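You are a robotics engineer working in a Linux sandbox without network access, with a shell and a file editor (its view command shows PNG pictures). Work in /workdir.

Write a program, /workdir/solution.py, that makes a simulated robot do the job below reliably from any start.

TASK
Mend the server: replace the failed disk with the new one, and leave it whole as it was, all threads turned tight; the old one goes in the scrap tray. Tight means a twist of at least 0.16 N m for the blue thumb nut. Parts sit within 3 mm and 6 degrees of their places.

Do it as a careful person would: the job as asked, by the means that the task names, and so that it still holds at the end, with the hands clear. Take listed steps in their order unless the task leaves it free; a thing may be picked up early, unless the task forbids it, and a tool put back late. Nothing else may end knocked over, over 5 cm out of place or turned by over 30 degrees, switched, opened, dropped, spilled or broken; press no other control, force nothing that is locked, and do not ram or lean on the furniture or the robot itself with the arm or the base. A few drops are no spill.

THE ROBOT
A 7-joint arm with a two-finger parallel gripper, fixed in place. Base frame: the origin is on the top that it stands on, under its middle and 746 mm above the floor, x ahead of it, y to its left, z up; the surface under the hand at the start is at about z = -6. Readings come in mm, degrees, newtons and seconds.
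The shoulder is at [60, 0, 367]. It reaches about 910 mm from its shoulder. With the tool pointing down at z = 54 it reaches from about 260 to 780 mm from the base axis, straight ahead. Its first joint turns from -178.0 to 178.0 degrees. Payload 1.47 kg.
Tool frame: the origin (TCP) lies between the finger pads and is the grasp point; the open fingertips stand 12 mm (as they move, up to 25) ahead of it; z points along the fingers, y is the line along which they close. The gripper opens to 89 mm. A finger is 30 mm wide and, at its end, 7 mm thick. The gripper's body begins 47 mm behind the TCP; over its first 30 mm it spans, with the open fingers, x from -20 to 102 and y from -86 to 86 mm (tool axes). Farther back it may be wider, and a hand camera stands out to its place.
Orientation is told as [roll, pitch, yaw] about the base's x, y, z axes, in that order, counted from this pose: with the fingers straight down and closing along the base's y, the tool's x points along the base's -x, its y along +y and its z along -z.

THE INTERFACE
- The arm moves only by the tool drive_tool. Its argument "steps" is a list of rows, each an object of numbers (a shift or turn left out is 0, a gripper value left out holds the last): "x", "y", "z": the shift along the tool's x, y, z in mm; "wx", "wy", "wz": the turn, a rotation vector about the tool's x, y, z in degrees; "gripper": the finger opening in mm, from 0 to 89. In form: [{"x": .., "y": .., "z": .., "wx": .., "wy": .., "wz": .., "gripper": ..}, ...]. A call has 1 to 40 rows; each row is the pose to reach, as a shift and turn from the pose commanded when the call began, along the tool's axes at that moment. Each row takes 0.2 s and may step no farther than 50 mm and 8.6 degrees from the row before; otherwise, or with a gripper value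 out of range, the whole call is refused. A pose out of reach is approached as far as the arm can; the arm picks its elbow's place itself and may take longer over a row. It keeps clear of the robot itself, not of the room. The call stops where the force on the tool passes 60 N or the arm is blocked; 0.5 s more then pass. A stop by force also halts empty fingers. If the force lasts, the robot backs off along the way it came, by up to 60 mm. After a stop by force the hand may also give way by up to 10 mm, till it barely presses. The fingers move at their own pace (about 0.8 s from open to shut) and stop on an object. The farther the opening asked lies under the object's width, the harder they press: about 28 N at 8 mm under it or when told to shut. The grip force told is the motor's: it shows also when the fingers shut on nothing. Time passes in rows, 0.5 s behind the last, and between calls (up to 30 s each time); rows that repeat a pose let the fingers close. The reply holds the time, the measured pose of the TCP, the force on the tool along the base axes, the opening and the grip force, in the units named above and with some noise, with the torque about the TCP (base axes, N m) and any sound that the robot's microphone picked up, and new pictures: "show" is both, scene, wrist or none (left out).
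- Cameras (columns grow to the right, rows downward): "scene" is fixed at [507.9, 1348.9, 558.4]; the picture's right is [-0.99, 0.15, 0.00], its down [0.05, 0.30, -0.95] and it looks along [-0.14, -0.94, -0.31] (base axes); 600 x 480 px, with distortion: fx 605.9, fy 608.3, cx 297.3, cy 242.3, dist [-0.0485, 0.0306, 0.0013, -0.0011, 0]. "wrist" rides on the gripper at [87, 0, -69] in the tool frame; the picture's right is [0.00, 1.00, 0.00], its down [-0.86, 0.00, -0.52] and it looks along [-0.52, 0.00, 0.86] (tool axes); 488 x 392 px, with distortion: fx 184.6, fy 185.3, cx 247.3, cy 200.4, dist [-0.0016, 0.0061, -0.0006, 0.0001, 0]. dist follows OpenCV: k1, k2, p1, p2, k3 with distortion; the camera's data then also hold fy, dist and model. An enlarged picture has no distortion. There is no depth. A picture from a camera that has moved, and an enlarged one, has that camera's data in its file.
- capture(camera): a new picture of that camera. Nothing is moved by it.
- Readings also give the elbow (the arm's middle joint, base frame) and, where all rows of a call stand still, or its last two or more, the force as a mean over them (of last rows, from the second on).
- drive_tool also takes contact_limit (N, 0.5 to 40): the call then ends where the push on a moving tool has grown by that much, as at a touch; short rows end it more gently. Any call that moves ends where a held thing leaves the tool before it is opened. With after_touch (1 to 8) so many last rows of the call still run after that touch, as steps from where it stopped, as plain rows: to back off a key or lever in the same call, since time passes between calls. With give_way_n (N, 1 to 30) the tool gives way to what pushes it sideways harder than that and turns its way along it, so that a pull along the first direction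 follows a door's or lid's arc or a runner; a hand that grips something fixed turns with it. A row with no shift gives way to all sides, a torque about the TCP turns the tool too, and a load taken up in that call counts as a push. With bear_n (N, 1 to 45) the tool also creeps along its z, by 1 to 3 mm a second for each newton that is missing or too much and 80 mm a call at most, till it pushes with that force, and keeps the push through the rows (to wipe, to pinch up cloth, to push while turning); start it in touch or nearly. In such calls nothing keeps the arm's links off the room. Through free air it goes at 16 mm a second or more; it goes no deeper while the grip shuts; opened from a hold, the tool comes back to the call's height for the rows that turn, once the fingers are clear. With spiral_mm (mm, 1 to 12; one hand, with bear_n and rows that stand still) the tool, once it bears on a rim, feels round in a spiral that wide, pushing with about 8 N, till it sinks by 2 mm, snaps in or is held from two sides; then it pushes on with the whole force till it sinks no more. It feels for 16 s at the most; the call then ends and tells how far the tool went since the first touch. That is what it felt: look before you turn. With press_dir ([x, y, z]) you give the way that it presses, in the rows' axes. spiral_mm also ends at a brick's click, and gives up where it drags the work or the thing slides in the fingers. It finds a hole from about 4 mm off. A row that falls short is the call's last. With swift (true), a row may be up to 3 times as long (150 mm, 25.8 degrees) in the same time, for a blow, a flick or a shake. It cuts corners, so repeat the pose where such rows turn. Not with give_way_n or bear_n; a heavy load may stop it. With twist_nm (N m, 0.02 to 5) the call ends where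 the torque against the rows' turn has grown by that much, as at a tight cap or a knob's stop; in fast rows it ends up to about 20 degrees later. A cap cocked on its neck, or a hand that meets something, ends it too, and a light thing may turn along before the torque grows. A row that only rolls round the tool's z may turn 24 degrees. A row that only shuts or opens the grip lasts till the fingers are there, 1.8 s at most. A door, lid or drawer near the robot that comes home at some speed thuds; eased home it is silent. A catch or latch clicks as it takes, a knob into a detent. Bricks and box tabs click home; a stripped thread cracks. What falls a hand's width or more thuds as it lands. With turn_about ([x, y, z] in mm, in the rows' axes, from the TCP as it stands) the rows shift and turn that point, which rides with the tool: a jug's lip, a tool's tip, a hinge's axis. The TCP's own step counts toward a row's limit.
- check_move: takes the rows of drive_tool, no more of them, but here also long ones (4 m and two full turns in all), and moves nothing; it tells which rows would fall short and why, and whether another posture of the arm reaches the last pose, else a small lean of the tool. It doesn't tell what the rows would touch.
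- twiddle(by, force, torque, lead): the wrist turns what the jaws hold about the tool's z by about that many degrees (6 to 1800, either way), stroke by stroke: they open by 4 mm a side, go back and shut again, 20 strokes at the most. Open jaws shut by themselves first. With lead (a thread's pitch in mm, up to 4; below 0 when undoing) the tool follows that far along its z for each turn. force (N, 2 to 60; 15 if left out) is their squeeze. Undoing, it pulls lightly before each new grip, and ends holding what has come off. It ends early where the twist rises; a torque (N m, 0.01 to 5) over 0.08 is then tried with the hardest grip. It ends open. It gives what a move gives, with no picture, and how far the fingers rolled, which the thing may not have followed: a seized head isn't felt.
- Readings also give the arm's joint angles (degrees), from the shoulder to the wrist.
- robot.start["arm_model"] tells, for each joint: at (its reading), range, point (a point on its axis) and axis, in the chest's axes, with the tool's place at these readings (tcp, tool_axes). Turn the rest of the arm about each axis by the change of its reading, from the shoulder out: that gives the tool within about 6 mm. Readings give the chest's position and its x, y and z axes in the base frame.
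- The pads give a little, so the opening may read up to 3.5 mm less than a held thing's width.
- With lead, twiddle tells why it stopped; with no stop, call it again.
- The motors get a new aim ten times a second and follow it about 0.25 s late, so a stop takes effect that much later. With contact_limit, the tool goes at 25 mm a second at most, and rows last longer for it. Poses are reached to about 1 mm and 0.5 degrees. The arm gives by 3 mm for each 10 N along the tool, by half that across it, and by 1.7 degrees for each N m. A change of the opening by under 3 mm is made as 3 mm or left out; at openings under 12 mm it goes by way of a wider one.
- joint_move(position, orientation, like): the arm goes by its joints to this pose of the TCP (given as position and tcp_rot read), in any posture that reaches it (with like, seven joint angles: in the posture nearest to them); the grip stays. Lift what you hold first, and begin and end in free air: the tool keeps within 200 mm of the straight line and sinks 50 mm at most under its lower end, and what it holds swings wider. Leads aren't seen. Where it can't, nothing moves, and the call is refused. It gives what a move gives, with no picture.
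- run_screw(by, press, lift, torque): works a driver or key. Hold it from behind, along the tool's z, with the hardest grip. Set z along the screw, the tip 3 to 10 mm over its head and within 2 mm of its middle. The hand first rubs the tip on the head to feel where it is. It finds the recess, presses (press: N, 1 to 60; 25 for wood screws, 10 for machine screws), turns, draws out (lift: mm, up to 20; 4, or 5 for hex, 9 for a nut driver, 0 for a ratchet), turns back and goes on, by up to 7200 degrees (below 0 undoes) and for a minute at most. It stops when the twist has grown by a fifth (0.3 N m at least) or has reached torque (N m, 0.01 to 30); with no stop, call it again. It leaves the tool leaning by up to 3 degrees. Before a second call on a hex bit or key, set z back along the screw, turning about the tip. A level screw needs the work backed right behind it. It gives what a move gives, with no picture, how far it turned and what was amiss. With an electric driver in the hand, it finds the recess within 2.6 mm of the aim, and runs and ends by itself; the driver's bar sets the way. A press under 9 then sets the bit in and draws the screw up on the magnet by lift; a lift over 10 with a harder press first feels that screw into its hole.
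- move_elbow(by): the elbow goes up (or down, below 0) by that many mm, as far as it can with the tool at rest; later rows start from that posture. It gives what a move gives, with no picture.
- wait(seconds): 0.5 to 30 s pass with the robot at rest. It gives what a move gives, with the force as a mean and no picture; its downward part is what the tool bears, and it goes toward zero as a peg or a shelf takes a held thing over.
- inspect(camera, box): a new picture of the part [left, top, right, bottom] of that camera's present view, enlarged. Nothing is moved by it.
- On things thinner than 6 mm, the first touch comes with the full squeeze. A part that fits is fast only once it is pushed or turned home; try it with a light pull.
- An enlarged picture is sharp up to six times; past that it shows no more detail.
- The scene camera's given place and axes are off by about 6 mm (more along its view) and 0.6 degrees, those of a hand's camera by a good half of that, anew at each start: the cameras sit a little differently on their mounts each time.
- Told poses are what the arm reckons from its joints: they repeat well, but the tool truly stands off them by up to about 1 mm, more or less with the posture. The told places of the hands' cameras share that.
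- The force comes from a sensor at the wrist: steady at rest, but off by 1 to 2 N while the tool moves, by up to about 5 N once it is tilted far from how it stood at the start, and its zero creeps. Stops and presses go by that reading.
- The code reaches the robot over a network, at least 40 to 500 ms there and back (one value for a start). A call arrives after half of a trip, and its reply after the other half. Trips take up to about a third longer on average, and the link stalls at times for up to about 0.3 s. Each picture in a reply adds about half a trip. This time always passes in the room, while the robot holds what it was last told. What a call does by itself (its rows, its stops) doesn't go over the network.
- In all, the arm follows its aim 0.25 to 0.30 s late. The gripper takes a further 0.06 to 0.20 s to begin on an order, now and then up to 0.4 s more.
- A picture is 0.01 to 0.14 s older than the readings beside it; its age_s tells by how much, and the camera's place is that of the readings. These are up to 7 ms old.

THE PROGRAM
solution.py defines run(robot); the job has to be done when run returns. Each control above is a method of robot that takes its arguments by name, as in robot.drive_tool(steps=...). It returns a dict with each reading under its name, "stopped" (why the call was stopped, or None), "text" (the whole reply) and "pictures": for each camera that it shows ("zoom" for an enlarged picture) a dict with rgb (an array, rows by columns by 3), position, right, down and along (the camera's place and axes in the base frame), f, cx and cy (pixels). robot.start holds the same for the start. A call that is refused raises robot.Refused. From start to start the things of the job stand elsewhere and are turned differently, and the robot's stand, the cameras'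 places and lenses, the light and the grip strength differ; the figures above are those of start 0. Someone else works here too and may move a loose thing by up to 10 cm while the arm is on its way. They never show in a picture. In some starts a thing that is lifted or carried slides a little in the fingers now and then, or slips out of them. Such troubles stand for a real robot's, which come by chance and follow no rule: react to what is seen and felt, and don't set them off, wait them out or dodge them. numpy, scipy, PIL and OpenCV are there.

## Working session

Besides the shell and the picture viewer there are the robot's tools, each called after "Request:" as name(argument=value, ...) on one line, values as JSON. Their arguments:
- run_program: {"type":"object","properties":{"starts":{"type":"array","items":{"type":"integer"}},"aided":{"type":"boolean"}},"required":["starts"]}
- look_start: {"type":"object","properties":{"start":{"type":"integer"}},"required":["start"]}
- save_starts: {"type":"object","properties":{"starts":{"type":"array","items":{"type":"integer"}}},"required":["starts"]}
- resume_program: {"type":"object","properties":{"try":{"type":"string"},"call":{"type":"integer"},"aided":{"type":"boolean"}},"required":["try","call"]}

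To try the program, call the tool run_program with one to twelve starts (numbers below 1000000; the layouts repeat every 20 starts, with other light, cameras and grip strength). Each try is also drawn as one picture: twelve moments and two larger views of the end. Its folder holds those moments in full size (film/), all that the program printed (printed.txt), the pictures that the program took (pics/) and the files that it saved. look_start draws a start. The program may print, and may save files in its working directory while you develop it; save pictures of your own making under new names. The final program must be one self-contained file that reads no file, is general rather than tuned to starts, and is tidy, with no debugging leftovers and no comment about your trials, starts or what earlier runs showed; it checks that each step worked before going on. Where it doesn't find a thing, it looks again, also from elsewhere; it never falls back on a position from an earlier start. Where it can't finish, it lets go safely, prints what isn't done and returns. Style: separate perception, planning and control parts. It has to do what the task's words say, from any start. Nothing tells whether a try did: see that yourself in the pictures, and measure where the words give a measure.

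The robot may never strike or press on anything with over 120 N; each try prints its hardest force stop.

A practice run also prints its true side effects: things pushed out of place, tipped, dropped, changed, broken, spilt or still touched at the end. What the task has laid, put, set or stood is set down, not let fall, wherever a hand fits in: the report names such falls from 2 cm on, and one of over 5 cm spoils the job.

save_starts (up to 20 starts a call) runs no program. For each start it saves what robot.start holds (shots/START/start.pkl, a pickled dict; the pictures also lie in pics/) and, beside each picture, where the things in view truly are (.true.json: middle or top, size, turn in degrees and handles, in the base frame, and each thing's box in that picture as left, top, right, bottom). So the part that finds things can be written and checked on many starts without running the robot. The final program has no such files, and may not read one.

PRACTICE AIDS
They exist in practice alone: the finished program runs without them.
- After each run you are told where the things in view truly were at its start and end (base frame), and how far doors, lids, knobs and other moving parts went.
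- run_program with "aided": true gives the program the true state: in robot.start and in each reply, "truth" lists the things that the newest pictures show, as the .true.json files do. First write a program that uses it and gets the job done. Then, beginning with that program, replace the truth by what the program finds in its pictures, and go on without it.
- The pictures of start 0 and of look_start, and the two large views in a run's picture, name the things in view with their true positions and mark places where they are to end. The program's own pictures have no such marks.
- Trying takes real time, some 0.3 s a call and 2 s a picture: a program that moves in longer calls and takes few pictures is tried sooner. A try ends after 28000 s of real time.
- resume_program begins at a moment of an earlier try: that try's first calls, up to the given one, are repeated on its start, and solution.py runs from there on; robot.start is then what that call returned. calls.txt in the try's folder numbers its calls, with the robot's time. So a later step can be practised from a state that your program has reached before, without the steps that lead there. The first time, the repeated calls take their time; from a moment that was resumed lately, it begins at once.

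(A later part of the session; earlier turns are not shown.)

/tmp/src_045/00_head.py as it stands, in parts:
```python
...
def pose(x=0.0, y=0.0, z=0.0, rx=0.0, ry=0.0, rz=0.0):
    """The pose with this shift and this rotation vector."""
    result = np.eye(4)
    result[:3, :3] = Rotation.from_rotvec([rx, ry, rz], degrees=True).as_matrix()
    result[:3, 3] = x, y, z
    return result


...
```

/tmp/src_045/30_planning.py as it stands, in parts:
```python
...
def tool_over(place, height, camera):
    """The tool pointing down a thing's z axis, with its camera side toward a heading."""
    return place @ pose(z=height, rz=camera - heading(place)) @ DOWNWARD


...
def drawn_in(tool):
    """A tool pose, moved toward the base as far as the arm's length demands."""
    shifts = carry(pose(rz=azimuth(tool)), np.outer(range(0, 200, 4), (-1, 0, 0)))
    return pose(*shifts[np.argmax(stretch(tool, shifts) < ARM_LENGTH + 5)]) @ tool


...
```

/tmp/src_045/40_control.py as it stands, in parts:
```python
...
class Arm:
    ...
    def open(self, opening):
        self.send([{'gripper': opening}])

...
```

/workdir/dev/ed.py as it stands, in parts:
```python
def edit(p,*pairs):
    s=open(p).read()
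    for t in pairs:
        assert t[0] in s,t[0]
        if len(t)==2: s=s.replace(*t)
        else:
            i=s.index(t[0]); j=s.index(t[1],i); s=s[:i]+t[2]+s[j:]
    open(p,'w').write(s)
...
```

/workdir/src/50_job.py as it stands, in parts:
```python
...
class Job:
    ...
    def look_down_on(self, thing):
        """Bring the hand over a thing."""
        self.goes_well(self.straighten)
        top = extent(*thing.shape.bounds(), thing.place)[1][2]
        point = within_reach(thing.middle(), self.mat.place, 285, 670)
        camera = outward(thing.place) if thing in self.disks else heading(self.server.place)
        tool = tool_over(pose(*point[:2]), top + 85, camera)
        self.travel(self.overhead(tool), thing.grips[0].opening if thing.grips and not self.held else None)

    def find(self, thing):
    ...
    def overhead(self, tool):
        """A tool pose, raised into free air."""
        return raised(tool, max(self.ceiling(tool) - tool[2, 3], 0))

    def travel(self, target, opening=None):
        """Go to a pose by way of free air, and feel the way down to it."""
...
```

```bash
cd /workdir; cat src/30_planning.py
```

```text
# ======================================================================================
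# Planning: poses of things in, poses of the tool out
# ======================================================================================

DOWNWARD = pose(rx=180)                      # turns an upright frame into a tool's, and back
SHOULDER = (60.0, 0.0, 367.0)
WRIST_BEHIND, WRIST_ASIDE = 247, 76          # from the TCP to the middle of the wrist
ARM_LENGTH = 630                             # from the shoulder to the wrist, with the elbow still bent
ARM_FOLDED = (150, 205)                      # the least of that, with the tool upright and with it tilted
STAND_OFF = 50                               # how far from a grip the hand's approach begins
WRIST_EASY, WRIST_LIMIT = 130, 165           # how far the camera turns from facing away from the base
TILT_LIMIT = 80                              # how far the fingers ever turn from pointing down
NO_SHIFT = np.zeros((1, 3))

# Points of the bench along the mat's near side, in the mat's frame, whose y leads away from the robot.
APRON = np.array([(x, y, -MAT_HEIGHT) for x in range(-320, 321, 10) for y in range(-355, -144, 10)], float)
PARKING_AIM = (0, 60, 0)                     # parts go near this point of the mat, far from the bench's edge

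# The tool's pose in a part's frame, the width held and the opening that clears it.  A part is
# worked with in a plain grip; the others serve to free it or to turn it upright.  The cant is the
# turn by which the pads are out of square with the part.
Grip = namedtuple('Grip', 'tool width opening plain cant', defaults=[None])

# The ways in which a part can rest, with the number of quarter turns that right it.
ATTITUDES = ((pose(), 0), (pose(ry=90), 1), (pose(ry=-90), 1), (pose(rx=180), 2), (pose(rx=90), 2), (pose(rx=-90), 2))


class Thing:
    """Something on the bench, and where it was last seen.  A part of the server also has grips,
    a seat in the server's frame, the height over it at which it meets its guides, and the
    hardest pull (N) that it may take to get it out."""

    def __init__(self, name, shape, grips=(), seat=None, entry=0.0, pull=10):
        self.name, self.shape, self.grips = name, shape, grips
        self.seat, self.entry, self.pull = seat, entry, pull
        self.place, self.failed_grips, self.pushed_toward = None, [], []
        self.mounted, self.lost = seat is not None, False

    def middle(self):
        return carry(self.place, self.shape.middle())

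    def plain_grip(self):
        return next(grip for grip in self.grips if grip.plain)

    def failures(self, grip):
        return sum(grip is other for other in self.failed_grips)


def grips_at(side, tip, width, opening, turns=(0, 180), tilts=range(-60, 61, 15), plain=()):
    """Grips across a frame's y, from the side that its z points to and tilted either way.  The
    fingers reach down to `tip` over the frame.  Untilted, those turned by `plain` are plain."""
    grips = []
    for turn, tilt in product(turns, tilts):
        corner = FINGER_WIDTH / 2 * np.sin(np.radians(tilt))
        tool = side @ pose(rz=turn) @ pose(-corner, 0, tip + abs(corner), ry=tilt) @ pose(z=fingertip(width))
        grips.append(Grip(tool @ DOWNWARD, width, opening, tilt == 0 and turn in plain))
    return grips


def canted_grips(side, width, thickness, cant):
    """Grips over opposite edges of a slab round a frame's origin, for when it leans about the frame's x."""
    sine, cosine = np.sin(np.radians(cant)), np.cos(np.radians(cant))
    across, lower_edge = round(width * cosine + thickness * sine), (thickness * cosine - width * sine) / 2
    return [grip._replace(cant=side @ pose(rx=way) @ inverse(side)) for way in (-cant, cant)
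            for grip in grips_at(side @ pose(rx=way), lower_edge - 3 - thickness / 3, across, across + 10)]


def nut_grips():
    rim = pose(z=8.5, ry=90)
    grips = grips_at(rim, -7, 24.5, 33) + grips_at(rim, 6.3, 11, 26, (90, 270))
    for flip, turn in product((0, 1), range(0, 360, 30)):
        side = pose(z=NUT_HEIGHT * flip, rx=180 * flip) @ pose(rz=turn)
        grips += grips_at(side, 2.5, 24.5, 33, [0], (-30, 0, 30), plain=() if flip else [0])
        for shift, tip, tilt in ((7, 2.5, 0), (-7, 2.5, 0), (3, 2.5, 40), (-3, 2.5, -40), (3.5 * flip - 8, 0.8, -60)):
            grips += grips_at(side @ pose(shift), tip, 24.5, 33, [0], [tilt])
    return grips


def hood_grips():
    grips = grips_at(pose(), 66, 14, 32, plain=(0, 180))
    for side in (-1, 1):
        grips += grips_at(pose(y=side * 42, rx=180), -24, 2, 22) + grips_at(pose(z=32, rx=side * 90), 20, 64, 76)
    return grips


def fan_grips():
    grips = grips_at(pose(), 2, 48, 60, plain=(0, 180)) + grips_at(pose(z=14, rx=180), 2, 48, 60)
    for side in (-1, 1):
        grips += grips_at(pose(side * 61), 2, 24, 34) + grips_at(pose(side * 61, z=14, rx=180), 2, 24, 34)
        grips += grips_at(pose(z=7, rx=side * 90), 0, 14, 28)
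    for x, flip in product((-26, 0, 26), (0, 180)):
        grips += canted_grips(pose(x, z=7, rx=flip), 48, 14, 28)
    return grips


def bar_grips():
    grips = grips_at(pose(), 1.8, 24, 36, plain=(0, 180)) + grips_at(pose(z=10, rx=180), 1.2, 24, 36)
    for side in (-1, 1):
        grips += grips_at(pose(side * 55), 1.8, 24, 34) + grips_at(pose(side * 55, z=10, rx=180), 1.2, 24, 34)
        grips += grips_at(pose(z=5, rx=side * 90), -10, 10, 24)
    return grips


def disk_grips(plain=(0, 180)):
    grips = grips_at(pose(), 89, 70, 80, plain=plain)
    for side in (-1, 1):
        grips += grips_at(pose(y=side * 22, rz=90), 88, 7, 22)
        for z in (15, 40, 65, 90):
            face, edge = pose(z=z, ry=side * 90), pose(z=z, rx=side * 90) @ pose(rz=90)
            grips += grips_at(face, -2.7, 70, 79) + canted_grips(face, 70, 7, 20)
            grips += grips_at(edge, 12, 7, 22, tilts=(-45, 0, 45))
    return grips


def polar(point):
    """A point's distance and direction from the arm's first axis, and its height."""
    way = np.subtract(point, SHOULDER)
    return np.array([np.hypot(*way[:2]), bearing(way), point[2]])


def from_polar(distance, direction, z):
    return carry(pose(*SHOULDER[:2], rz=direction), (distance, 0, z))


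def azimuth(place):
    """The heading that leads straight away from the base at a place: easiest for the wrist."""
    return polar(place[:3, 3])[1]


def tool_over(place, height, camera):
    """The tool pointing down a thing's z axis, with its camera side toward a heading."""
    return place @ pose(z=height, rz=camera - heading(place)) @ DOWNWARD


def outward(place):
    """The heading along a thing's x axis that leads away from the base."""
    return azimuth(place) + wrap(bearing(place[:3, 0]) - azimuth(place), 180)


def lookout(point, height, camera):
    """The tool tilted so that the hand camera looks straight down, near a point."""
    return tool_over(pose(*point), height, camera) @ pose(ry=30)


def stretch(tool, shifts):
    """How far the wrist is from the shoulder, for each shift of a tool pose."""
    x, y, z = carry(inverse(tool), SHOULDER - shifts).T
    return np.hypot(np.hypot(x, y) - WRIST_ASIDE, z + WRIST_BEHIND)


def leeway(tool, shifts=NO_SHIFT, nearest=250):
    """How far the wrist is from being too near, too far or turned too much, for each shift of a tool pose."""
    wrist = (carry(tool, (0, 0, -WRIST_BEHIND)) + shifts - SHOULDER).T
    swing = abs(wrap(heading(tool) - bearing((tool[:3, 3] + shifts - SHOULDER).T)))
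    length, folded = stretch(tool, shifts), np.interp(lean(tool @ DOWNWARD), (0, 15), ARM_FOLDED)
    return np.min([np.hypot(*wrist[:2]) - nearest, ARM_LENGTH - length, (length - folded) / 4,
                   3 * (WRIST_EASY - swing)], axis=0)


def drawn_in(tool):
    """A tool pose, moved toward the base as far as the arm's length demands."""
    shifts = carry(pose(rz=azimuth(tool)), np.outer(range(0, 200, 4), (-1, 0, 0)))
    return pose(*shifts[np.argmax(stretch(tool, shifts) < ARM_LENGTH + 5)]) @ tool


def within_reach(point, mat, nearest, farthest):
    """A point, moved as far as needed to lie in a ring round the base and not behind the mat."""
    for _ in range(4):
        distance, direction, z = polar(carry(mat, carry(inverse(mat), point).clip((-330, -500, -99), (330, 130, 999))))
        point = from_polar(np.clip(distance, nearest, farthest), direction, z)
    return point


def stations(point, z, mat):
    """Tool poses at a height from which the hand camera sees a point from three sides."""
    for x, y in ((70, 70), (-150, 50), (-20, -150)):
        at = pose(*within_reach(carry(pose(*point[:2], z, rz=polar(point)[1]), (x, y, 0)), mat, 330, 610))
        ahead, _, up = carry(inverse(at @ pose(rz=azimuth(at))), point)
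        yield tool_over(at, 0, azimuth(at)) @ pose(ry=20 + np.degrees(np.arctan2(ahead - 70, 80 - up)))


def at_rest(shape, attitude):
    """The pose of a shape that rests in an attitude, around the origin."""
    low, high = extent(*shape.bounds(), attitude)
    return pose(*-(low + high)[:2] / 2, -low[2]) @ attitude


def settled(shape, place, level):
    """The pose that a leaning shape sinks to on a level."""
    up = place[2, :3]
    face = np.sign(up) * (np.arange(3) == abs(up).argmax())
    turn = unit(np.cross(face, up)) * np.degrees(np.arccos(min(face @ up, 1)))
    return pose(*carry(place, shape.middle())[:2], level) @ at_rest(shape, place @ pose(0, 0, 0, *turn))


def scatter(shape, last, point, radius, level, tumbles):
    """A great many poses near a point that a shape may have come to from its last one: at rest on
    the level, and if it tumbles, also propped up in any way."""
    random, count = np.random.default_rng(0), 10000 + 150 * radius
    flat = pose(*point[:2], level) @ poses(random.uniform(-1, 1, (count, 6)) * (radius, radius, 0, 0, 0, 180))
    if not tumbles:
        return flat
    groups = [flat @ at_rest(shape, attitude) for attitude, _ in ATTITUDES]
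    for spread in (8, 30, 50, 120):
        shifts = random.uniform(point - radius, point + radius, (count, 3))
        shifts[:, 2] = random.uniform(*np.maximum(point[2] + (-radius, min(radius, 60)), level), count)
        turns = random.normal(0, (spread, spread, spread / 2), (count, 3))
        groups.append(poses(np.c_[shifts, turns]) @ pose(*-carry(last, shape.middle())) @ last)
    return np.concatenate(groups)


def stroke_ends(stud, server):
    """The widest two camera headings between which the wrist can roll over a stud, such that
    the fingers open clear of the hood's handle at both."""
    away = bearing(stud[:2, 3])
    free = [camera for camera in away + np.arange(-WRIST_EASY, WRIST_EASY + 1)
            if abs(wrap(camera - heading(server), 180)) < 45]
    return free[0], free[-1]


def lying_disk(tray):
    """The four ways in which a disk can lie flat along the middle of the tray."""
    return [tray @ pose(rz=90 + way) @ pose(-DISK_HEIGHT / 2, 0, 7.5, ry=90) @ pose(rz=face)
            for way, face in product((0, 180), repeat=2)]


def extent(low, high, frame):
    """The upright box around a box that is given in a frame."""
    corners = carry(frame, list(product(*zip(low, high))))
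    return corners.min(0), corners.max(0)


def backdrop(mat):
    """Shape and pose of the space behind the mat, where the leaflet leans back toward the wall."""
    return block_shape((0, 100, 660, 200, 0, 400)), mat @ pose(y=170, rx=-32)


def boxes_of(bodies):
    """Middles, and half edges as columns, of the solids of (shape, pose) pairs."""
    solids = [(place, low, high) for shape, place in bodies for low, high, _ in shape.solids]
    return (np.array([carry(place, (low + high) / 2) for place, low, high in solids]),
            np.array([place[:3, :3] * (high - low) / 2 for place, low, high in solids]))


def undersides(bodies):
    """How far down each solid of the bodies reaches."""
    middles, halves = boxes_of(bodies)
    return middles[:, 2] - abs(halves[:, 2]).sum(1)


def clearance(bodies, obstacles, shifts=NO_SHIFT):
    """The least gap between bodies and obstacles, both (shape, pose) pairs, for each shift of the
    bodies.  Two boxes are as far apart as along the axis that separates them best."""
    middles, halves = boxes_of(bodies)
    own = unit(halves.transpose(0, 2, 1))
    room = np.full(len(shifts), 99.0)
    for middle, half in zip(*boxes_of(obstacles)):
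        other = np.broadcast_to(unit(half.T), own.shape)
        axes = np.hstack([own, other, unit(np.cross(own[:, :, None], other[:, None]).reshape(-1, 9, 3) + 1e-9)])
        apart = abs(axes @ (shifts.T + (middles - middle)[..., None]))
        gaps = apart - (abs(axes @ halves) + abs(axes @ half)).sum(2, keepdims=True)
        room = np.minimum(room, gaps.max(1).min(0))
    return room


def approach(grip, place):
    """The hand in a grip on a part at a place, and on its way there, as (shape, pose) pairs."""
    return [(hand_shape(grip.opening), place @ grip.tool @ pose(z=-back)) for back in (0, STAND_OFF)]


def clears_bench(grip, place, level):
    """Whether the hand comes from above and stays over a level; the fingertips may just touch."""
    heights = undersides(approach(grip, place)[:1]) - level
    return lean(place @ grip.tool @ DOWNWARD) < 72 and heights.min() > -4 and np.delete(heights, (0, 2)).min() > 8


def best_attitude(part, grip):
    """The most nearly upright pose that a grip can set a part down in, and the turns still left."""
    for attitude, turns_left in ATTITUDES:
        place = at_rest(part.shape, attitude if grip.cant is None else attitude @ inverse(grip.cant))
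        if clears_bench(grip, place, 0):
            return place, turns_left
    return None, None


def grip_choices(part, place, level, away, obstacles=()):
    """The grips that there is room for on a part at a place, those first that get it on best.
    `away` is the camera heading that is easiest for the wrist."""
    ranked = []
    for grip in part.grips:
        tool, hands = place @ grip.tool, approach(grip, place)
        swing = abs(wrap(heading(tool) - away))
        if swing > WRIST_LIMIT or not clears_bench(grip, place, level):
            continue
        rest, turns_left = best_attitude(part, grip)
        room = clearance(hands, obstacles)[0]
        fits = not part.shape.period or clearance(hands[:1], [(part.shape, place)])[0] > 0.5
        if rest is not None and room > 1.5 and fits:
            tilt = max(lean(tool @ DOWNWARD), lean(rest @ grip.tool @ DOWNWARD))
            lever = np.linalg.norm(carry(grip.tool, (0, 0, fingertip(grip.width))) - part.shape.middle())
            flimsy = grip.width < 12 or grip.cant is not None
            effort = 1000 * turns_left + 300 * (not grip.plain) + 150 * flimsy + 1500 * (swing > WRIST_EASY)
            ranked.append((effort + tilt + lever + swing / 4 - 8 * min(room, 10), grip))
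    return [grip for _, grip in sorted(ranked, key=lambda entry: entry[0])]


def parking_poses(part, grip, away):
    """The ways to set a held part down at the origin, each with the grip that takes it up again;
    those first that get it on best and are easiest for the wrist."""
    options = []
    for turn in range(0, 360, 45):
        place = pose(rz=away + turn) @ best_attitude(part, grip)[0]
        for later in grip_choices(part, place, 0, away)[:1]:
            swings = [wrap(heading(place @ each.tool) - away) for each in (grip, later)]
            if max(np.abs(swings)) < 100:
                effort = 1000 * best_attitude(part, later)[1] + 300 * (not later.plain) + np.hypot(*swings)
                options.append((effort, place, later))
    return [option[1:] for option in sorted(options, key=lambda option: option[0])]


def parking_place(part, grip, away, mat, obstacles):
    """A place near the server, on the mat or else beside it, where a held part can be set down and
    taken up again clear of the obstacles."""
    areas, most, choice = (mat_shape().bounds(), (APRON.min(0), APRON.max(0))), 0, None
    for (place, later), (low, high) in product(parking_poses(part, grip, away), areas):
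        hands = approach(grip, place) + approach(later, place)
        bodies = hands + [(part.shape.hull(), place)]
        corners = np.array([extent(*solid[:2], pose(rz=-heading(mat)) @ where)
                            for shape, where in bodies for solid in shape.solids])
        footprint = corners[corners[:, 0, 2] < 10].reshape(-1, 3)
        grid = np.array(list(product(np.arange(low[0], high[0], 8), np.arange(low[1], high[1], 8), high[2:])))
        inside = np.minimum(high - grid - footprint.max(0), grid + footprint.min(0) - low)[:, :2].min(1)
        spots = carry(mat, grid)
        limits = [leeway(tool, spots) for _, tool in hands]
        room = np.min(limits + [clearance(bodies, obstacles, spots), inside + 10], axis=0)
        best = np.argmax(30 * np.minimum(room, 22) - np.linalg.norm(grid - PARKING_AIM, axis=1))
        if room[best] > most:
            most, choice = room[best], pose(*spots[best]) @ place
        if most >= 16:
            break
    if most < 5:
        raise Trouble(f'there is no room to set the {part.name} down')
    return choice


def fingers_behind(part, level, way, obstacles):
    """Tool poses with the shut fingers behind a part, from which they can follow it along some
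    shifts; upright ones first."""
    frame, body = pose(*part.middle()[:2], level, rz=bearing(way[-1])), [(part.shape, part.place)]
    (back, _, _), (_, flank, top) = extent(*part.shape.bounds(), inverse(frame) @ part.place)
    slants = [(0, 0)] + [slant for tilt in (10, 20, 30, 40) for slant in ((tilt, 0), (-tilt, 0), (0, -tilt))]
    asides = [0] + [side * aside for aside in (flank / 2, flank - 2, flank + 6) for side in (-1, 1)]
    tips = block_shape((0, 0, FINGER_WIDTH, 14, -20, fingertip(0)))
    for slant, height, aside, turn in product(slants, [4, top / 2][:1 + int(top > 20)], asides, (90, 270, 0, 180)):
        foot = pose(back - 20, aside, height + FINGER_WIDTH / 2 * np.sin(np.radians(np.hypot(*slant))), *slant)
        grip = Grip(foot @ pose(z=fingertip(0), rz=turn) @ DOWNWARD, 0, 0, False)
        tool, hands = frame @ grip.tool, approach(grip, frame)
        if leeway(tool, way, 190).min() > 0 and clearance([(tips, tool)], body, way).min() < -2 \
                and clearance(hands, body)[0] > 3 and clearance(hands, obstacles, way).min() > 3 \
                and clears_bench(grip, frame, level):
            yield tool


def push_ways(part, level, mat, obstacles):
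    """Rows of shifts, along the mat's axes or a part's own, that bring the part to where it is easy to
    grip.  Short ones come first, those in a direction already tried or over the mat's rim last."""
    ranked, flat = [], settled(part.shape, part.place, level)
    axes = [heading(mat), bearing(flat[:3, abs(flat[2, :3]).argmin()])]
    askew = abs(wrap(axes[1] - axes[0], 90)) > 12
    for axis, turn, length in product(axes[:1 + int(askew)], range(0, 360, 90), range(10, 171, 20)):
        ahead = pose(rz=axis + turn)[:3, 0]
        goal, way = pose(*length * ahead) @ flat, np.linspace(0, (length + 20) * ahead, 9)
        room = clearance([(part.shape.hull(), part.place)], obstacles, way)
        if room.min() < min(room[0], 3) - 4:
            continue
        tools = [goal @ grip.tool for grip in grip_choices(part, goal, level, azimuth(goal), obstacles)]
        tilts = [lean(tool @ DOWNWARD) for tool in tools if leeway(tool, nearest=220)[0] > 10]
        if tilts:
            outside = np.abs(extent(*part.shape.bounds(), inverse(mat) @ goal)) > mat_shape().bounds()[1] - 4
            tried = part.pushed_toward.count(round(bearing(ahead)))
            ranked.append((length + 3 * min(tilts) + 200 * outside[:, :2].any() + 40 * tried, way))
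    return [way for _, way in sorted(ranked, key=lambda entry: entry[0])]


def pushes(part, level, mat, obstacles):
    """Ways to push a part clear, best first: the tool's first pose, and its shift."""
    barred = []
    for way in push_ways(part, level, mat, obstacles):
        if all(way[-1] @ shift < shift @ shift for shift in barred):
            tools = list(islice(fingers_behind(part, level, way, obstacles), 3))
            barred += [] if tools else [way[-1]]
            yield from ((tool, way[-1]) for tool in tools)


def tipping_path(tray, hold, side, last_tilt):
    """Tool poses that stand the held disk's foot on the tray's floor and then lay it back, so
    that it swivels between the pads.  `hold` is its pose in the tool's frame; the hand ends at
    the tray's end toward the camera (side 1) or at the other (-1)."""
    along = upright(tray) @ pose(rz=90)
    frame = along @ pose(rz=outward(along) - heading(along))
    swivel = np.array([0, 0, 9.0])
    foot = hold[:3, 3] - swivel
    length, askew = np.hypot(foot[0], foot[2]), np.degrees(np.arctan2(foot[0], foot[2]))
    angles = np.arange(28, 76.1, 1.5)
    path = []
    for angle, tilt in zip(angles, np.linspace(angles[0] + side * askew, last_tilt, len(angles))):
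        sine, cosine = np.sin(np.radians(angle)), np.cos(np.radians(angle))
        at = (side * (length * sine - DISK_HEIGHT / 2), 0, 4 + 3.5 * sine + length * cosine)
        path.append(frame @ pose(*at, ry=side * tilt) @ DOWNWARD @ pose(*-swivel))
    return path


def glide(start, end, spin, step, sweeping):
    """Poses from one tool pose to another, turning by `spin` about the vertical on the way.  They
    lie evenly on the straight line, or else sweep round the base, with a soft start and end."""
    first, last = (polar(tool[:3, 3]) if sweeping else tool[:3, 3] for tool in (start, end))
    length = np.linalg.norm((last - first) * (1, np.radians(max(first[0], last[0])) if sweeping else 1, 1))
    tilt = offset(start, pose(rz=-spin) @ end)[3:]
    count = max(length / step, (abs(spin) + np.linalg.norm(tilt)) / max(8, step / 6), 1e-6)
    count = int(np.ceil(count + (1.5 if sweeping and count > 0.2 else 0)))
    pace = np.minimum(np.arange(1, count + 1), np.arange(count, 0, -1)).clip(None, 2.5 if sweeping else 1)
    path = []
    for share in np.cumsum(pace) / pace.sum():
        between, point = pose(rz=share * spin) @ start @ pose(0, 0, 0, *share * tilt), first + share * (last - first)
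        between[:3, 3] = from_polar(*point) if sweeping else point
        path.append(between)
    return path
```

```bash
cd /workdir; cat > /tmp/e.py <<'EOF'
exec(open('/workdir/dev/ed.py').read())
edit(J,("""        tool = tool_over(pose(*point[:2]), top + 85, camera)
        self.travel(self.overhead(tool), thing.grips[0].opening if thing.grips and not self.held else None)
""","""        tool = drawn_in(self.overhead(tool_over(pose(*point[:2]), top + 85, camera)))
        self.travel(tool, thing.grips[0].opening if thing.grips and not self.held else None)
"""))
EOF
python3 /tmp/e.py; dev/build.sh dev dev/x7.py; cat dev/x7.py; cat dev/debug.py | head -80; cat src/40_control.py
```

```text
2295 solution.py

# ---- experiment: disks let fall over the cluttered zone
_X=dict(rng=None,n={})
_pick=Job.pick_up
def _pick2(j,p):
    _pick(j,p)
    if _X['rng'] is None: _X['rng']=np.random.default_rng(int(abs(j.robot.start['pictures']['scene']['position'][0])*10))
    u=_X['rng'].uniform
    if p not in j.disks or _X.get('in') or _X['n'].get(p,0)>=(2 if p is j.new else 1): return
    _X['n'][p]=_X['n'].get(p,0)+1
    s=(inverse(j.server.place)@j.stand.place)[:2,3]
    if p is j.old: x,y=s*u(0,1.7); rz=u(0,1)*90*np.sign(u(-1,1))
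    else:
        k=u(0,1); x,y=s*(u(.75,1.25) if k<.65 else u(-.3,.7))+(0,u(-35,35)); rz=u(-50,50)
    j.travel(j.overhead(j.tool_for(j.server.place@pose(x,y,rz=rz-heading(j.grip.tool)))))
    w=j.arm.opening; j.arm.open(w+16); j.arm.open(max(w-12,0)); _X['forced']=True
    raise Trouble('FORCED '+p.name)
Job.pick_up=_pick2
_steps=Job.steps
Job.steps=lambda j:_steps(j)[:10]
def _attempt(self,step,*a):
    self.in_work=None; left=2
    while left:
        self.goes_well(self.straighten); _X['forced']=False
        if self.goes_well(step,*a): return True
        left=2 if _X['forced'] else left-1
        _X['in']=True
        if not any(self.goes_well(self.recover) for _ in range(2)): self.notice_loss()
        _X['in']=False
    return False
Job.attempt=_attempt

import builtins as _b
_seen=[]
def print(*a,**k):
    if k: return _b.print(*a,**k)
    t=' '.join(map(str,a))[:64].replace('Trouble: ','')
    if 'FORCED' in t: _seen.clear(); t='F'+t[6:10]
    if t not in _seen: _seen.append(t); _b.print(t,end=' | ')


# ---------------------------------------------------------------- dev only
import pickle as _pk, time as _tm, traceback as _tb
np.set_printoptions(suppress=True, precision=2, linewidth=200)
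_G = dict(job=None, n=0, depth=0, rec=[])
def _log(*a):
    j=_G['job']; t=j.arm.reply['time_s'] if j else 0
    with open('log.txt','a') as f: print(f'{t:7.1f}',*a,file=f)
def _rel(p):
    j=_G['job']; c=j.server.place if j and j.server.place is not None else np.eye(4)
    q=inverse(c)@p; return np.r_[q[:3,3].round(1),wrap(heading(q)).round(1),lean(q).round(1)]
def _wrap(cls,name,after=None,before=None):
    f=getattr(cls,name)
    def g(self,*a,**k):
        if before: before(self,*a,**k)
        try: r=f(self,*a,**k)
        except Exception as e:
            if after: after(self,repr(e),*a,**k)
            raise
        if after: after(self,r,*a,**k)
        return r
    setattr(cls,name,g)
def _sent(s,r,rows,**k):
    q=s.reply; _log('    send',len(rows),{a:round(float(b),1) for a,b in rows[-1].items() if abs(b)>.3},k or '','->',_rel(s.tool),'F',q['force'],'Tz',q['torque'][2],'g',q['grip_width'],'j',*[round(a) for a in q['joint angles']],(q['stopped'] or '').replace('stopped in row','STOP').replace('the force on the tool changed by as much as was asked','touch').replace('the torque grew by the amount asked','twist').split(';')[0][:70],q.get('heard',''))
_wrap(Arm,'send',_sent)
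_wrap(Arm,'wiggle',lambda s,r,*a:(_sent(s,r,[{'WIGGLE':1}]),_log('   ',r or '',s.reply['text'].split('chest axes')[-1][60:300].replace('\n','|'))))
_wrap(Arm,'untwist',lambda s,r,*a:_sent(s,r,[{'UNTWIST':1}]))
_wrap(Job,'__init__',lambda s,r,*a:_G.update(job=s))
for _n in [n for n in vars(Job) if not n.startswith('_') and n not in('things','level','seat_of','note_server','view_of','camera_for','ceiling','tool_for','steps','attempt','travel','roll_back','vantage_points','landmark','parts','holds','blocks','goes_well','note','ground','is_over','in_tray','is_seated','height_over','turns_undone','resting_places','sight','sink','straighten','sight_mounted','obstacles','looks_of','look_down_on','haunts','overhead','stays','free_spot','choose_grip','gets_to','drawbacks','notice_loss','choose_push')]:
    _wrap(Job,_n,lambda s,r,*a,_n=_n,**k:_log(' !!',_n,r) if isinstance(r,str) else None,lambda s,*a,_n=_n,**k:_log(' >',_n,*[x.name for x in a if isinstance(x,Thing)]))
def _gd(g): return f"w{g.width}{'' if g.cant is None else ' CANT'} {'plain' if g.plain else 'OTHER'} at {g.tool[:3,3].round()} z {g.tool[:3,2].round(2)} x {g.tool[:3,0].round(2)}"
_wrap(Job,'choose_grip',lambda s,r,p,*a:_log('  GRIP',p.name,r if not isinstance(r,Grip) else _gd(r),_rel(p.place)))
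_wrap(Job,'free_spot',lambda s,r,*a:_log('  SPOT',s.held.name,r if isinstance(r,str) else _rel(r)))
def _reach(self,*stops):
    t=self.robot.check_move(steps=self.rows(self.route(stops,200))); _log('check',t['text'][:200].replace('\n','|')); return 'every row is in reach' in t['text']
_reach0=Arm.reaches; Arm.reaches=_reach
def _enl(self,camera,box):
    r=self.robot.inspect(camera=camera,box=[int(e) for e in box]); p=r['pictures']['zoom']; _G['n']+=1; _G['truth']=r.get('truth')
    cv2.imwrite(f"v{_G['n']:03d}.png",p['rgb'][:,:,::-1]); p=dict(p); p['n']=_G['n']; return p
Cameras.enlarge=_enl
def _vi(s,r,picture,*a,**k): s.meta={a:b for a,b in picture.items() if a!='rgb'}
_wrap(View,'__init__',_vi)
def _name(shape):
    j=_G['job']
    for t in [j.server,j.mat,j.tray,j.hood,j.fan,j.bar,j.old,j.new]+j.nuts+j.good:
        if t.shape is shape: return t.name
    return 'hood' if shape.aliases else 'stud'
def _fitlog(fn):
    f=globals()[fn]
    def g(view,*a,**k):
        _G['depth']+=1; t=_tm.time()
        try: r=f(view,*a,**k)
        finally: _G['depth']-=1
        if fn=='locate_anywhere':
            nm=_name(a[0]); _log('   ',fn,f"v{view[0].meta['n']:03d}",nm,'sup %.2f'%r.support,'at',_rel(r.pose@pose(*a[0].middle())),'%.1fs'%(_tm.time()-t))
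            with open('hunts.pkl','ab') as o: _pk.dump(dict(name=nm,scatter=_G['scatter'],pose=r.pose,support=r.support,truth=_G.get('truth'),server=_G['job'].server.place,places={t.name:t.place for t in _G['job'].things()+[_G['job'].mat]},
                views=[dict(meta=v.meta,camera=v.camera,screens=[(s.solids,p) for s,p in v.screens if s is not a[0]]) for v in view]),o)
        elif not _G['depth']:
            nm=_name(a[0]) if isinstance(a[0],Shape) else 'hood'; rest=a[1:] if isinstance(a[0],Shape) else a
            _log('   ',fn,f"v{view.meta['n']:03d}",nm,'sup %.2f'%r.support,'at',_rel(r.pose),'d',offset(rest[0][0] if isinstance(rest[0],list) else rest[0],r.pose),'%.1fs'%(_tm.time()-t))
            rec=dict(fn=fn,meta=view.meta,camera=view.camera,name=nm,args=rest,kw=k,pose=r.pose,support=r.support,server=_G['job'].server.place,held=getattr(_G['job'].held,'name',None),truth=_G.get('truth'),
                screens=[(s.solids,p) for s,p in view.screens if s is not a[0]])
            with open('fits.pkl','ab') as o: _pk.dump(rec,o)
        return r
    globals()[fn]=g
for _n in ('locate','locate_hood','locate_held','locate_among','locate_anywhere'):
    if _n in globals(): _fitlog(_n)
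_sc=scatter
def scatter(shape,*a,**k):
    _G['scatter']=(a,k); return _sc(shape,*a,**k)
_cal=calibrate
def calibrate(*a):
    r=_cal(*a); _log('calibrate',offset(np.eye(4),r[0]),offset(np.eye(4),upright(r[1])),lean(r[1]),r[2]); return r
_run=run
def run(robot):
    try: _run(robot)
    except Exception: _log(_tb.format_exc()); print(_tb.format_exc()[-600:])
    _log('end'); print('t',_G['job'].arm.reply['time_s'])
# ======================================================================================
# Control: the arm, the cameras and the job
# ======================================================================================

class Arm:
    """Moves of the tool, each checked against the readings."""

    def __init__(self, robot):
        self.robot = robot
        self.sound = ''                      # what was last heard
        self.note(robot.start)
        self.aim = self.tool                 # the commanded pose, which rows are counted from

    def note(self, reply):
        self.reply = reply
        self.tool = pose(*reply['position'])
        self.tool[:3, :3] = Rotation.from_euler('xyz', reply['tcp_rot'], degrees=True).as_matrix() * (-1, 1, -1)
        self.opening = reply['grip_width']
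        self.sound = str(reply.get('heard') or self.sound)

    def twist(self):
        """The torque against tightening."""
        return -np.dot(self.reply['torque'], self.tool[:3, 2])

    def rows(self, path):
        return [dict(zip(('x', 'y', 'z', 'wx', 'wy', 'wz'), offset(self.aim, tool).tolist())) for tool in path]

    def send(self, rows, **limits):
        """Run rows.  True if they ended at the touch or twist that was asked for."""
        self.note(self.robot.drive_tool(steps=rows, **limits))
        self.aim = self.aim @ pose(*(rows[-1].get(key, 0) for key in ('x', 'y', 'z', 'wx', 'wy', 'wz')))
        stopped, miss = self.reply['stopped'], abs(offset(self.aim, self.tool))
        if stopped:
            self.aim = self.tool
            if 'asked' not in stopped.split(';')[0]:
                raise Trouble(stopped.split(';')[0])
        elif miss[:3].max() > 5 + np.linalg.norm(self.reply['force']) or miss[3:].max() > 5:
            self.aim = self.tool
            raise Trouble('the arm fell short of its aim')
        return bool(stopped)

    def follow(self, path, opening=None, **limits):
        """Go through poses, a row for each."""
        while path:
            turned = np.cumsum([np.linalg.norm(offset(a, b)[3:]) for a, b in zip([self.aim] + path, path[:40])])
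            count = max(1, int((turned < 172).sum()))
            rows = self.rows(path[:count])
            if opening is not None:
                rows[0]['gripper'] = opening
            if self.send(rows, **limits):
                return True
            path = path[count:]
        return False

    def route(self, stops, step, sweeping=True):
        """Poses by way of these stops, along which the wrist never turns through its limit."""
        path, start, wrist = [], self.aim, -self.reply['joint angles'][6]
        wrist += wrap(heading(start) - azimuth(start) - wrist)
        for end in stops:
            if lean(end @ DOWNWARD) > TILT_LIMIT:
                raise Trouble('the hand would have to come from below')
            swing = wrap(azimuth(end) - azimuth(start))
            spin = wrap(heading(end) - heading(start))
            if abs(spin) > 5:
                spin = wrap(wrist + spin - swing) - wrist + swing
            path += glide(start, end, spin, step, sweeping)
            start, wrist = end, wrist + spin - swing
        return path

    def move(self, *stops, step=40, opening=None):
        self.follow(self.route(stops, step), opening)

    def feel(self, target, limit, step=5):
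        """Go straight toward a pose.  True if a touch of this many newtons ended the move."""
        return self.follow(self.route([target], step, sweeping=False), contact_limit=limit)

    def trim(self, within=0.5):
        """Take out what the tool still misses of its aim."""
        target = self.aim
        for _ in range(3):
            miss = offset(self.tool, target)
            if np.hypot(*miss[:2]) < within and abs(miss[2]) < 2 * within and abs(miss[3:]).max() < within:
                break
            self.follow([self.aim @ pose(*0.7 * miss)])
            self.aim = target

    def wiggle(self, radius, force):
        """Bear down and circle a little, which helps a part over a lip."""
        shares = np.linspace(0, 1, 21)[1:]
        circle = radius * np.sin(np.pi * shares) * np.exp(6j * np.pi * shares)
        rows = [{'x': point.real, 'y': point.imag, 'wz': 0.5 * np.sin(10 * np.pi * share)}
                for point, share in zip(circle, shares)]
        self.note(self.robot.drive_tool(steps=rows, bear_n=force))
        self.aim = self.tool

    def press(self, limit):
        """From a touch, press straight on until something snaps or this force is reached; then ease off."""
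        start, idle = self.aim, np.array(self.reply['force'])
        for _ in range(20):
            x, y, z = (self.reply['force'] - idle) @ self.tool[:3, :3]
            if 'snap' in self.sound or -z > limit or offset(start, self.tool)[2] > 5:
                break
            self.send([{'x': 0.3 * x, 'y': 0.3 * y, 'z': 2.5}])
        self.move(start, step=10)

    def twisted(self, by):
        """Whether the elbow or the forearm has rolled this far to one side, or the elbow is overstretched."""
        joints = self.reply['joint angles']
        return max(abs(joints[2]), abs(joints[4])) > by or joints[3] < 25

    def untwist(self, tool):
        """Go to a pose by the joints, with the elbow over the line from the shoulder to the hand."""
        away = azimuth(tool)
        angles = Rotation.from_matrix(tool[:3, :3] * (-1, 1, -1)).as_euler('xyz', degrees=True)
        like = np.array([away, 0, 0, 110, 0, 70 - lean(tool @ DOWNWARD), wrap(away - heading(tool))])
        self.note(self.robot.joint_move(position=tool[:3, 3].tolist(), orientation=angles.tolist(), like=like.tolist()))
        self.aim = self.tool

    def reaches(self, *stops):
        return 'every row is in reach' in self.robot.check_move(steps=self.rows(self.route(stops, 200)))['text']

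    def rest(self, seconds):
        self.note(self.robot.wait(seconds=seconds))

    def open(self, opening):
        self.send([{'gripper': opening}])

    def shut(self, width):
        """Grip something of this width."""
        self.send([{'gripper': width - 12 if width >= 24 else 0}])
        self.check_width(width)

    def holds(self, width):
        return abs(self.opening - width + 0.5) <= 3.5

    def check_width(self, width):
        if not self.holds(width):
            raise Trouble(f'the fingers are {self.opening:.0f} mm apart, not {width:.0f}')

    @staticmethod
    def roll_rows(angle, step, sink=0.0, depth=0.0):
        """Rows that roll the tool about its z (clockwise from above) while it sinks from a depth."""
        count = int(np.ceil(abs(angle) / step))
        return [{'wz': angle * k / count, 'z': depth + sink * k / count} for k in range(1, count + 1)]


class Cameras:
    """Undistorted pictures, enlarged to what matters."""

    def __init__(self, robot, arm):
        self.robot, self.arm = robot, arm
        self.wide = View(robot.start['pictures']['wrist'])
        self.on_tool = inverse(arm.tool) @ self.wide.told
        self.mount = np.eye(4)

    def enlarge(self, camera, box):
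        return self.robot.inspect(camera=camera, box=[int(edge) for edge in box])['pictures']['zoom']

    def scene(self):
        height, width = self.robot.start['pictures']['scene']['rgb'].shape[:2]
        return View(self.enlarge('scene', (0, 0, width - 1, height - 1)))

    def wrist(self, points=None, screens=()):
        """The hand camera's view of these points, or its whole view."""
        size = np.array(self.wide.rgb.shape[1::-1]) - 1.0
        low, high = 0 * size, size
        if points is not None:
            self.wide.camera = self.arm.tool @ self.on_tool @ self.mount
            pixels = self.wide.project(points).clip(0, size)
            low, high = pixels.min(0), pixels.max(0)
        span = size * max(((high - low) / size).max(), 1 / 6)
        corner = ((low + high - span) / 2).clip(0, size - span)
        view = View(self.enlarge('wrist', np.r_[corner, corner + span]), self.mount, screens)
        view.screens.append((hand_shape(self.arm.opening, whole=False), self.tool_of(view)))
        return view

    def tool_of(self, view):
        return view.told @ inverse(self.on_tool)
```

Request:
run_program(starts=[5,9,6,11,13,15], aided=true)

```text
start 5: the program ran to its end; ended at 1259 s after 528 calls; force stops 0; side effects: nas failed was dropped, not set down; nas disk was dropped, not set down; picture: runs/048_start5/film.png
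truly, at the start (base frame, mm): silver hood middle [538.0, -179.0, 125.0], turned -171.0 degrees; new disk middle [387.0, -182.0, 54.0], turned -171.0 degrees; blue thumb nut middle [595.0, -170.0, 157.0], turned -110.0 degrees; blue thumb nut middle [481.0, -188.0, 157.0], turned 46.0 degrees; scrap tray top [285.0, -208.0, 4.0], turned -171.0 degrees; server case middle [538.0, -179.0, 80.0], turned -171.0 degrees; scrap tray middle [285.0, -208.0, 15.0], turned -171.0 degrees
truly, at the end (base frame, mm): yellow clamp bar middle [668.0, 26.0, -1.0], turned -171.0 degrees; twin fan deck middle [509.0, 10.0, 1.0], turned -171.0 degrees; silver hood middle [718.0, -176.0, 40.0], turned -171.0 degrees; good disk middle [574.0, -174.0, 68.0], turned -171.0 degrees; good disk middle [550.0, -178.0, 68.0], turned -171.0 degrees; new disk middle [526.0, -181.0, 68.0], turned -171.0 degrees; good disk middle [502.0, -185.0, 68.0], turned -171.0 degrees; blue thumb nut middle [696.0, -82.0, 7.0], turned 35.0 degrees; blue thumb nut middle [414.0, -311.0, 7.0], turned 42.0 degrees; failed disk middle [285.0, -214.0, 8.0], turned -108.0 degrees; server case middle [538.0, -179.0, 80.0], turned -171.0 degrees; small green work tray middle [540.0, -189.0, 11.0], turned -171.0 degrees; scrap tray middle [285.0, -208.0, 15.0], turned -171.0 degrees; server leaflet middle [653.0, -469.0, 127.0], turned -176.0 degrees
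stopped in row 20: the held thing left the tool. | F fai | F new | F new | The server is mended. | t 1259.2 |

start 9: the program ran to its end; ended at 1674 s after 620 calls; force stops 0; side effects: nas disk was dropped, not set down; nas failed was dropped, not set down; picture: runs/048_start9/film.png
truly, at the start (base frame, mm): silver hood middle [395.0, -269.0, 130.0], turned 180.0 degrees; new disk middle [246.0, -247.0, 59.0], turned 180.0 degrees; blue thumb nut middle [453.0, -269.0, 161.0], turned 180.0 degrees; blue thumb nut middle [337.0, -268.0, 161.0], turned -90.0 degrees
truly, at the end (base frame, mm): yellow clamp bar middle [622.0, -197.0, 10.0], turned 180.0 degrees; twin fan deck middle [396.0, -75.0, 6.0], turned 180.0 degrees; silver hood middle [573.0, -338.0, 46.0], turned 180.0 degrees; good disk middle [431.0, -269.0, 73.0], turned 180.0 degrees; good disk middle [407.0, -269.0, 73.0], turned 180.0 degrees; new disk middle [383.0, -268.0, 73.0], turned 180.0 degrees; good disk middle [359.0, -268.0, 73.0], turned 180.0 degrees; blue thumb nut middle [565.0, -243.0, 12.0], turned -130.0 degrees; blue thumb nut middle [253.0, -378.0, 12.0], turned 48.0 degrees; failed disk middle [140.0, -265.0, 13.0], turned 93.0 degrees; scrap tray top [140.0, -256.0, 9.0], turned 180.0 degrees; server case middle [395.0, -268.0, 85.0], turned 180.0 degrees; small green work tray middle [395.0, -279.0, 16.0], turned 180.0 degrees; server leaflet middle [372.0, -577.0, 132.0], turned 179.0 degrees; scrap tray middle [140.0, -256.0, 20.0], turned 180.0 degrees
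F fai | F new | F new | the new disk is not to be seen. | stopped in row 24: the held thing left the tool. | The server is mended. | t 1674.1 |

start 6: the program ran to its end; ended at 764 s after 388 calls; force stops 0; side effects: nas failed was dropped, not set down; picture: runs/048_start6/film.png
truly, at the start (base frame, mm): silver hood middle [492.0, -103.0, 126.0], turned -177.0 degrees; new disk middle [341.0, -90.0, 55.0], turned -177.0 degrees; blue thumb nut middle [550.0, -100.0, 158.0], turned 107.0 degrees; blue thumb nut middle [434.0, -106.0, 158.0], turned 89.0 degrees
truly, at the end (base frame, mm): yellow clamp bar middle [713.0, -19.0, 6.0], turned -177.0 degrees; twin fan deck middle [480.0, 89.0, 2.0], turned -177.0 degrees; silver hood middle [673.0, -164.0, 41.0], turned -177.0 degrees; good disk middle [528.0, -101.0, 69.0], turned -177.0 degrees; good disk middle [504.0, -102.0, 69.0], turned -177.0 degrees; new disk middle [317.0, -41.0, 24.0], turned -177.0 degrees; good disk middle [456.0, -105.0, 69.0], turned -177.0 degrees; blue thumb nut middle [659.0, -69.0, 8.0], turned 145.0 degrees; blue thumb nut middle [356.0, -221.0, 8.0], turned 161.0 degrees; failed disk middle [245.0, -112.0, 24.0], turned -177.0 degrees; scrap tray top [236.0, -104.0, 5.0], turned -177.0 degrees; scrap tray middle [236.0, -104.0, 16.0], turned -177.0 degrees; server case middle [492.0, -103.0, 81.0], turned -177.0 degrees; small green work tray middle [492.0, -113.0, 12.0], turned -177.0 degrees; server leaflet middle [517.0, -383.0, 128.0], turned -179.0 degrees
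stopped in row 26: the held thing left the tool. | F fai | F new | the arm fell short of its aim. | there is no way to grip the new disk. | Not done: fit the new disk. | t 764.2 |

start 11: the program ran to its end; ended at 1184 s after 539 calls; force stops 0; side effects: nas failed was dropped, not set down; nas disk was dropped, not set down; picture: runs/048_start11/film.png
truly, at the start (base frame, mm): silver hood middle [416.0, -225.0, 123.0], turned -176.0 degrees; new disk middle [265.0, -216.0, 52.0], turned -176.0 degrees; blue thumb nut middle [474.0, -221.0, 154.0], turned -176.0 degrees; blue thumb nut middle [358.0, -230.0, 154.0], turned -176.0 degrees; scrap tray top [161.0, -234.0, 2.0], turned -176.0 degrees; server case middle [416.0, -225.0, 78.0], turned -176.0 degrees
truly, at the end (base frame, mm): yellow clamp bar middle [637.0, -135.0, 3.0], turned -175.0 degrees; twin fan deck middle [404.0, -34.0, -1.0], turned -176.0 degrees; silver hood middle [599.0, -284.0, 38.0], turned -176.0 degrees; good disk middle [452.0, -222.0, 66.0], turned -176.0 degrees; good disk middle [428.0, -224.0, 66.0], turned -176.0 degrees; new disk middle [404.0, -226.0, 66.0], turned -176.0 degrees; good disk middle [380.0, -228.0, 66.0], turned -176.0 degrees; blue thumb nut middle [286.0, -347.0, 5.0], turned -145.0 degrees; blue thumb nut middle [585.0, -189.0, 5.0], turned -57.0 degrees; failed disk middle [160.0, -241.0, 6.0], turned -96.0 degrees; scrap tray top [160.0, -234.0, 2.0], turned -176.0 degrees; server case middle [416.0, -225.0, 78.0], turned -176.0 degrees; small green work tray middle [417.0, -235.0, 9.0], turned -176.0 degrees; scrap tray middle [160.0, -234.0, 13.0], turned -176.0 degrees; server leaflet middle [463.0, -531.0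, 125.0], turned -171.0 degrees
F fai | F new | F new | The server is mended. | t 1184.2 |

start 13: the program ran to its end; ended at 1031 s after 475 calls; force stops 0; side effects: nas failed was dropped, not set down; picture: runs/048_start13/film.png
truly, at the start (base frame, mm): silver hood middle [357.0, 388.0, 130.0], turned 11.0 degrees; new disk middle [508.0, 397.0, 59.0], turned 11.0 degrees; blue thumb nut middle [300.0, 377.0, 162.0], turned 94.0 degrees; blue thumb nut middle [414.0, 399.0, 162.0], turned 152.0 degrees; scrap tray top [609.0, 427.0, 9.0], turned 11.0 degrees
truly, at the end (base frame, mm): yellow clamp bar middle [493.0, 526.0, 10.0], turned 9.0 degrees; twin fan deck middle [397.0, 198.0, 6.0], turned 11.0 degrees; silver hood middle [166.0, 447.0, 46.0], turned 11.0 degrees; good disk middle [322.0, 381.0, 73.0], turned 11.0 degrees; good disk middle [346.0, 386.0, 73.0], turned 11.0 degrees; new disk middle [369.0, 390.0, 73.0], turned 11.0 degrees; good disk middle [393.0, 395.0, 73.0], turned 11.0 degrees; blue thumb nut middle [145.0, 343.0, 12.0], turned 60.0 degrees; blue thumb nut middle [233.0, 271.0, 12.0], turned 55.0 degrees; failed disk middle [612.0, 467.0, 27.0], turned 6.0 degrees; scrap tray top [618.0, 436.0, 9.0], turned 6.0 degrees; server case middle [357.0, 388.0, 86.0], turned 11.0 degrees; small green work tray middle [355.0, 398.0, 16.0], turned 11.0 degrees; server leaflet middle [412.0, 702.0, 132.0], turned 9.0 degrees; scrap tray middle [618.0, 436.0, 20.0], turned 6.0 degrees
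F fai | F new | F new | The server is mended. | t 1030.7 |

start 15: the program ran to its end; ended at 1078 s after 544 calls; force stops 0; side effects: nas failed was dropped, not set down; picture: runs/048_start15/film.png
truly, at the start (base frame, mm): silver hood middle [520.0, -34.0, 127.0], turned -168.0 degrees; new disk middle [370.0, -47.0, 56.0], turned -168.0 degrees; blue thumb nut middle [577.0, -21.0, 158.0], turned -168.0 degrees; blue thumb nut middle [464.0, -46.0, 158.0], turned -62.0 degrees; scrap tray top [269.0, -79.0, 6.0], turned -168.0 degrees; server leaflet middle [550.0, -342.0, 129.0], turned -163.0 degrees; scrap tray middle [269.0, -79.0, 17.0], turned -168.0 degrees
truly, at the end (base frame, mm): yellow clamp bar middle [710.0, 87.0, 7.0], turned -168.0 degrees; twin fan deck middle [481.0, 153.0, 3.0], turned -167.0 degrees; silver hood middle [709.0, -68.0, 43.0], turned -168.0 degrees; good disk middle [555.0, -26.0, 70.0], turned -167.0 degrees; good disk middle [532.0, -31.0, 70.0], turned -167.0 degrees; new disk middle [508.0, -37.0, 70.0], turned -167.0 degrees; good disk middle [485.0, -42.0, 70.0], turned -167.0 degrees; blue thumb nut middle [673.0, 23.0, 9.0], turned -95.0 degrees; blue thumb nut middle [587.0, 155.0, 3.0], turned 46.0 degrees; failed disk middle [276.0, -88.0, 25.0], turned 163.0 degrees; server case middle [520.0, -34.0, 83.0], turned -167.0 degrees; small green work tray middle [522.0, -44.0, 13.0], turned -168.0 degrees; scrap tray middle [269.0, -80.0, 17.0], turned -167.0 degrees; server leaflet middle [550.0, -342.0, 129.0], turned -163.0 degrees
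F fai | F new | F new | the arm fell short of its aim. | stopped in row 5: the arm was blocked (forearm on somet | The server is mended. | t 1077.6 |
```

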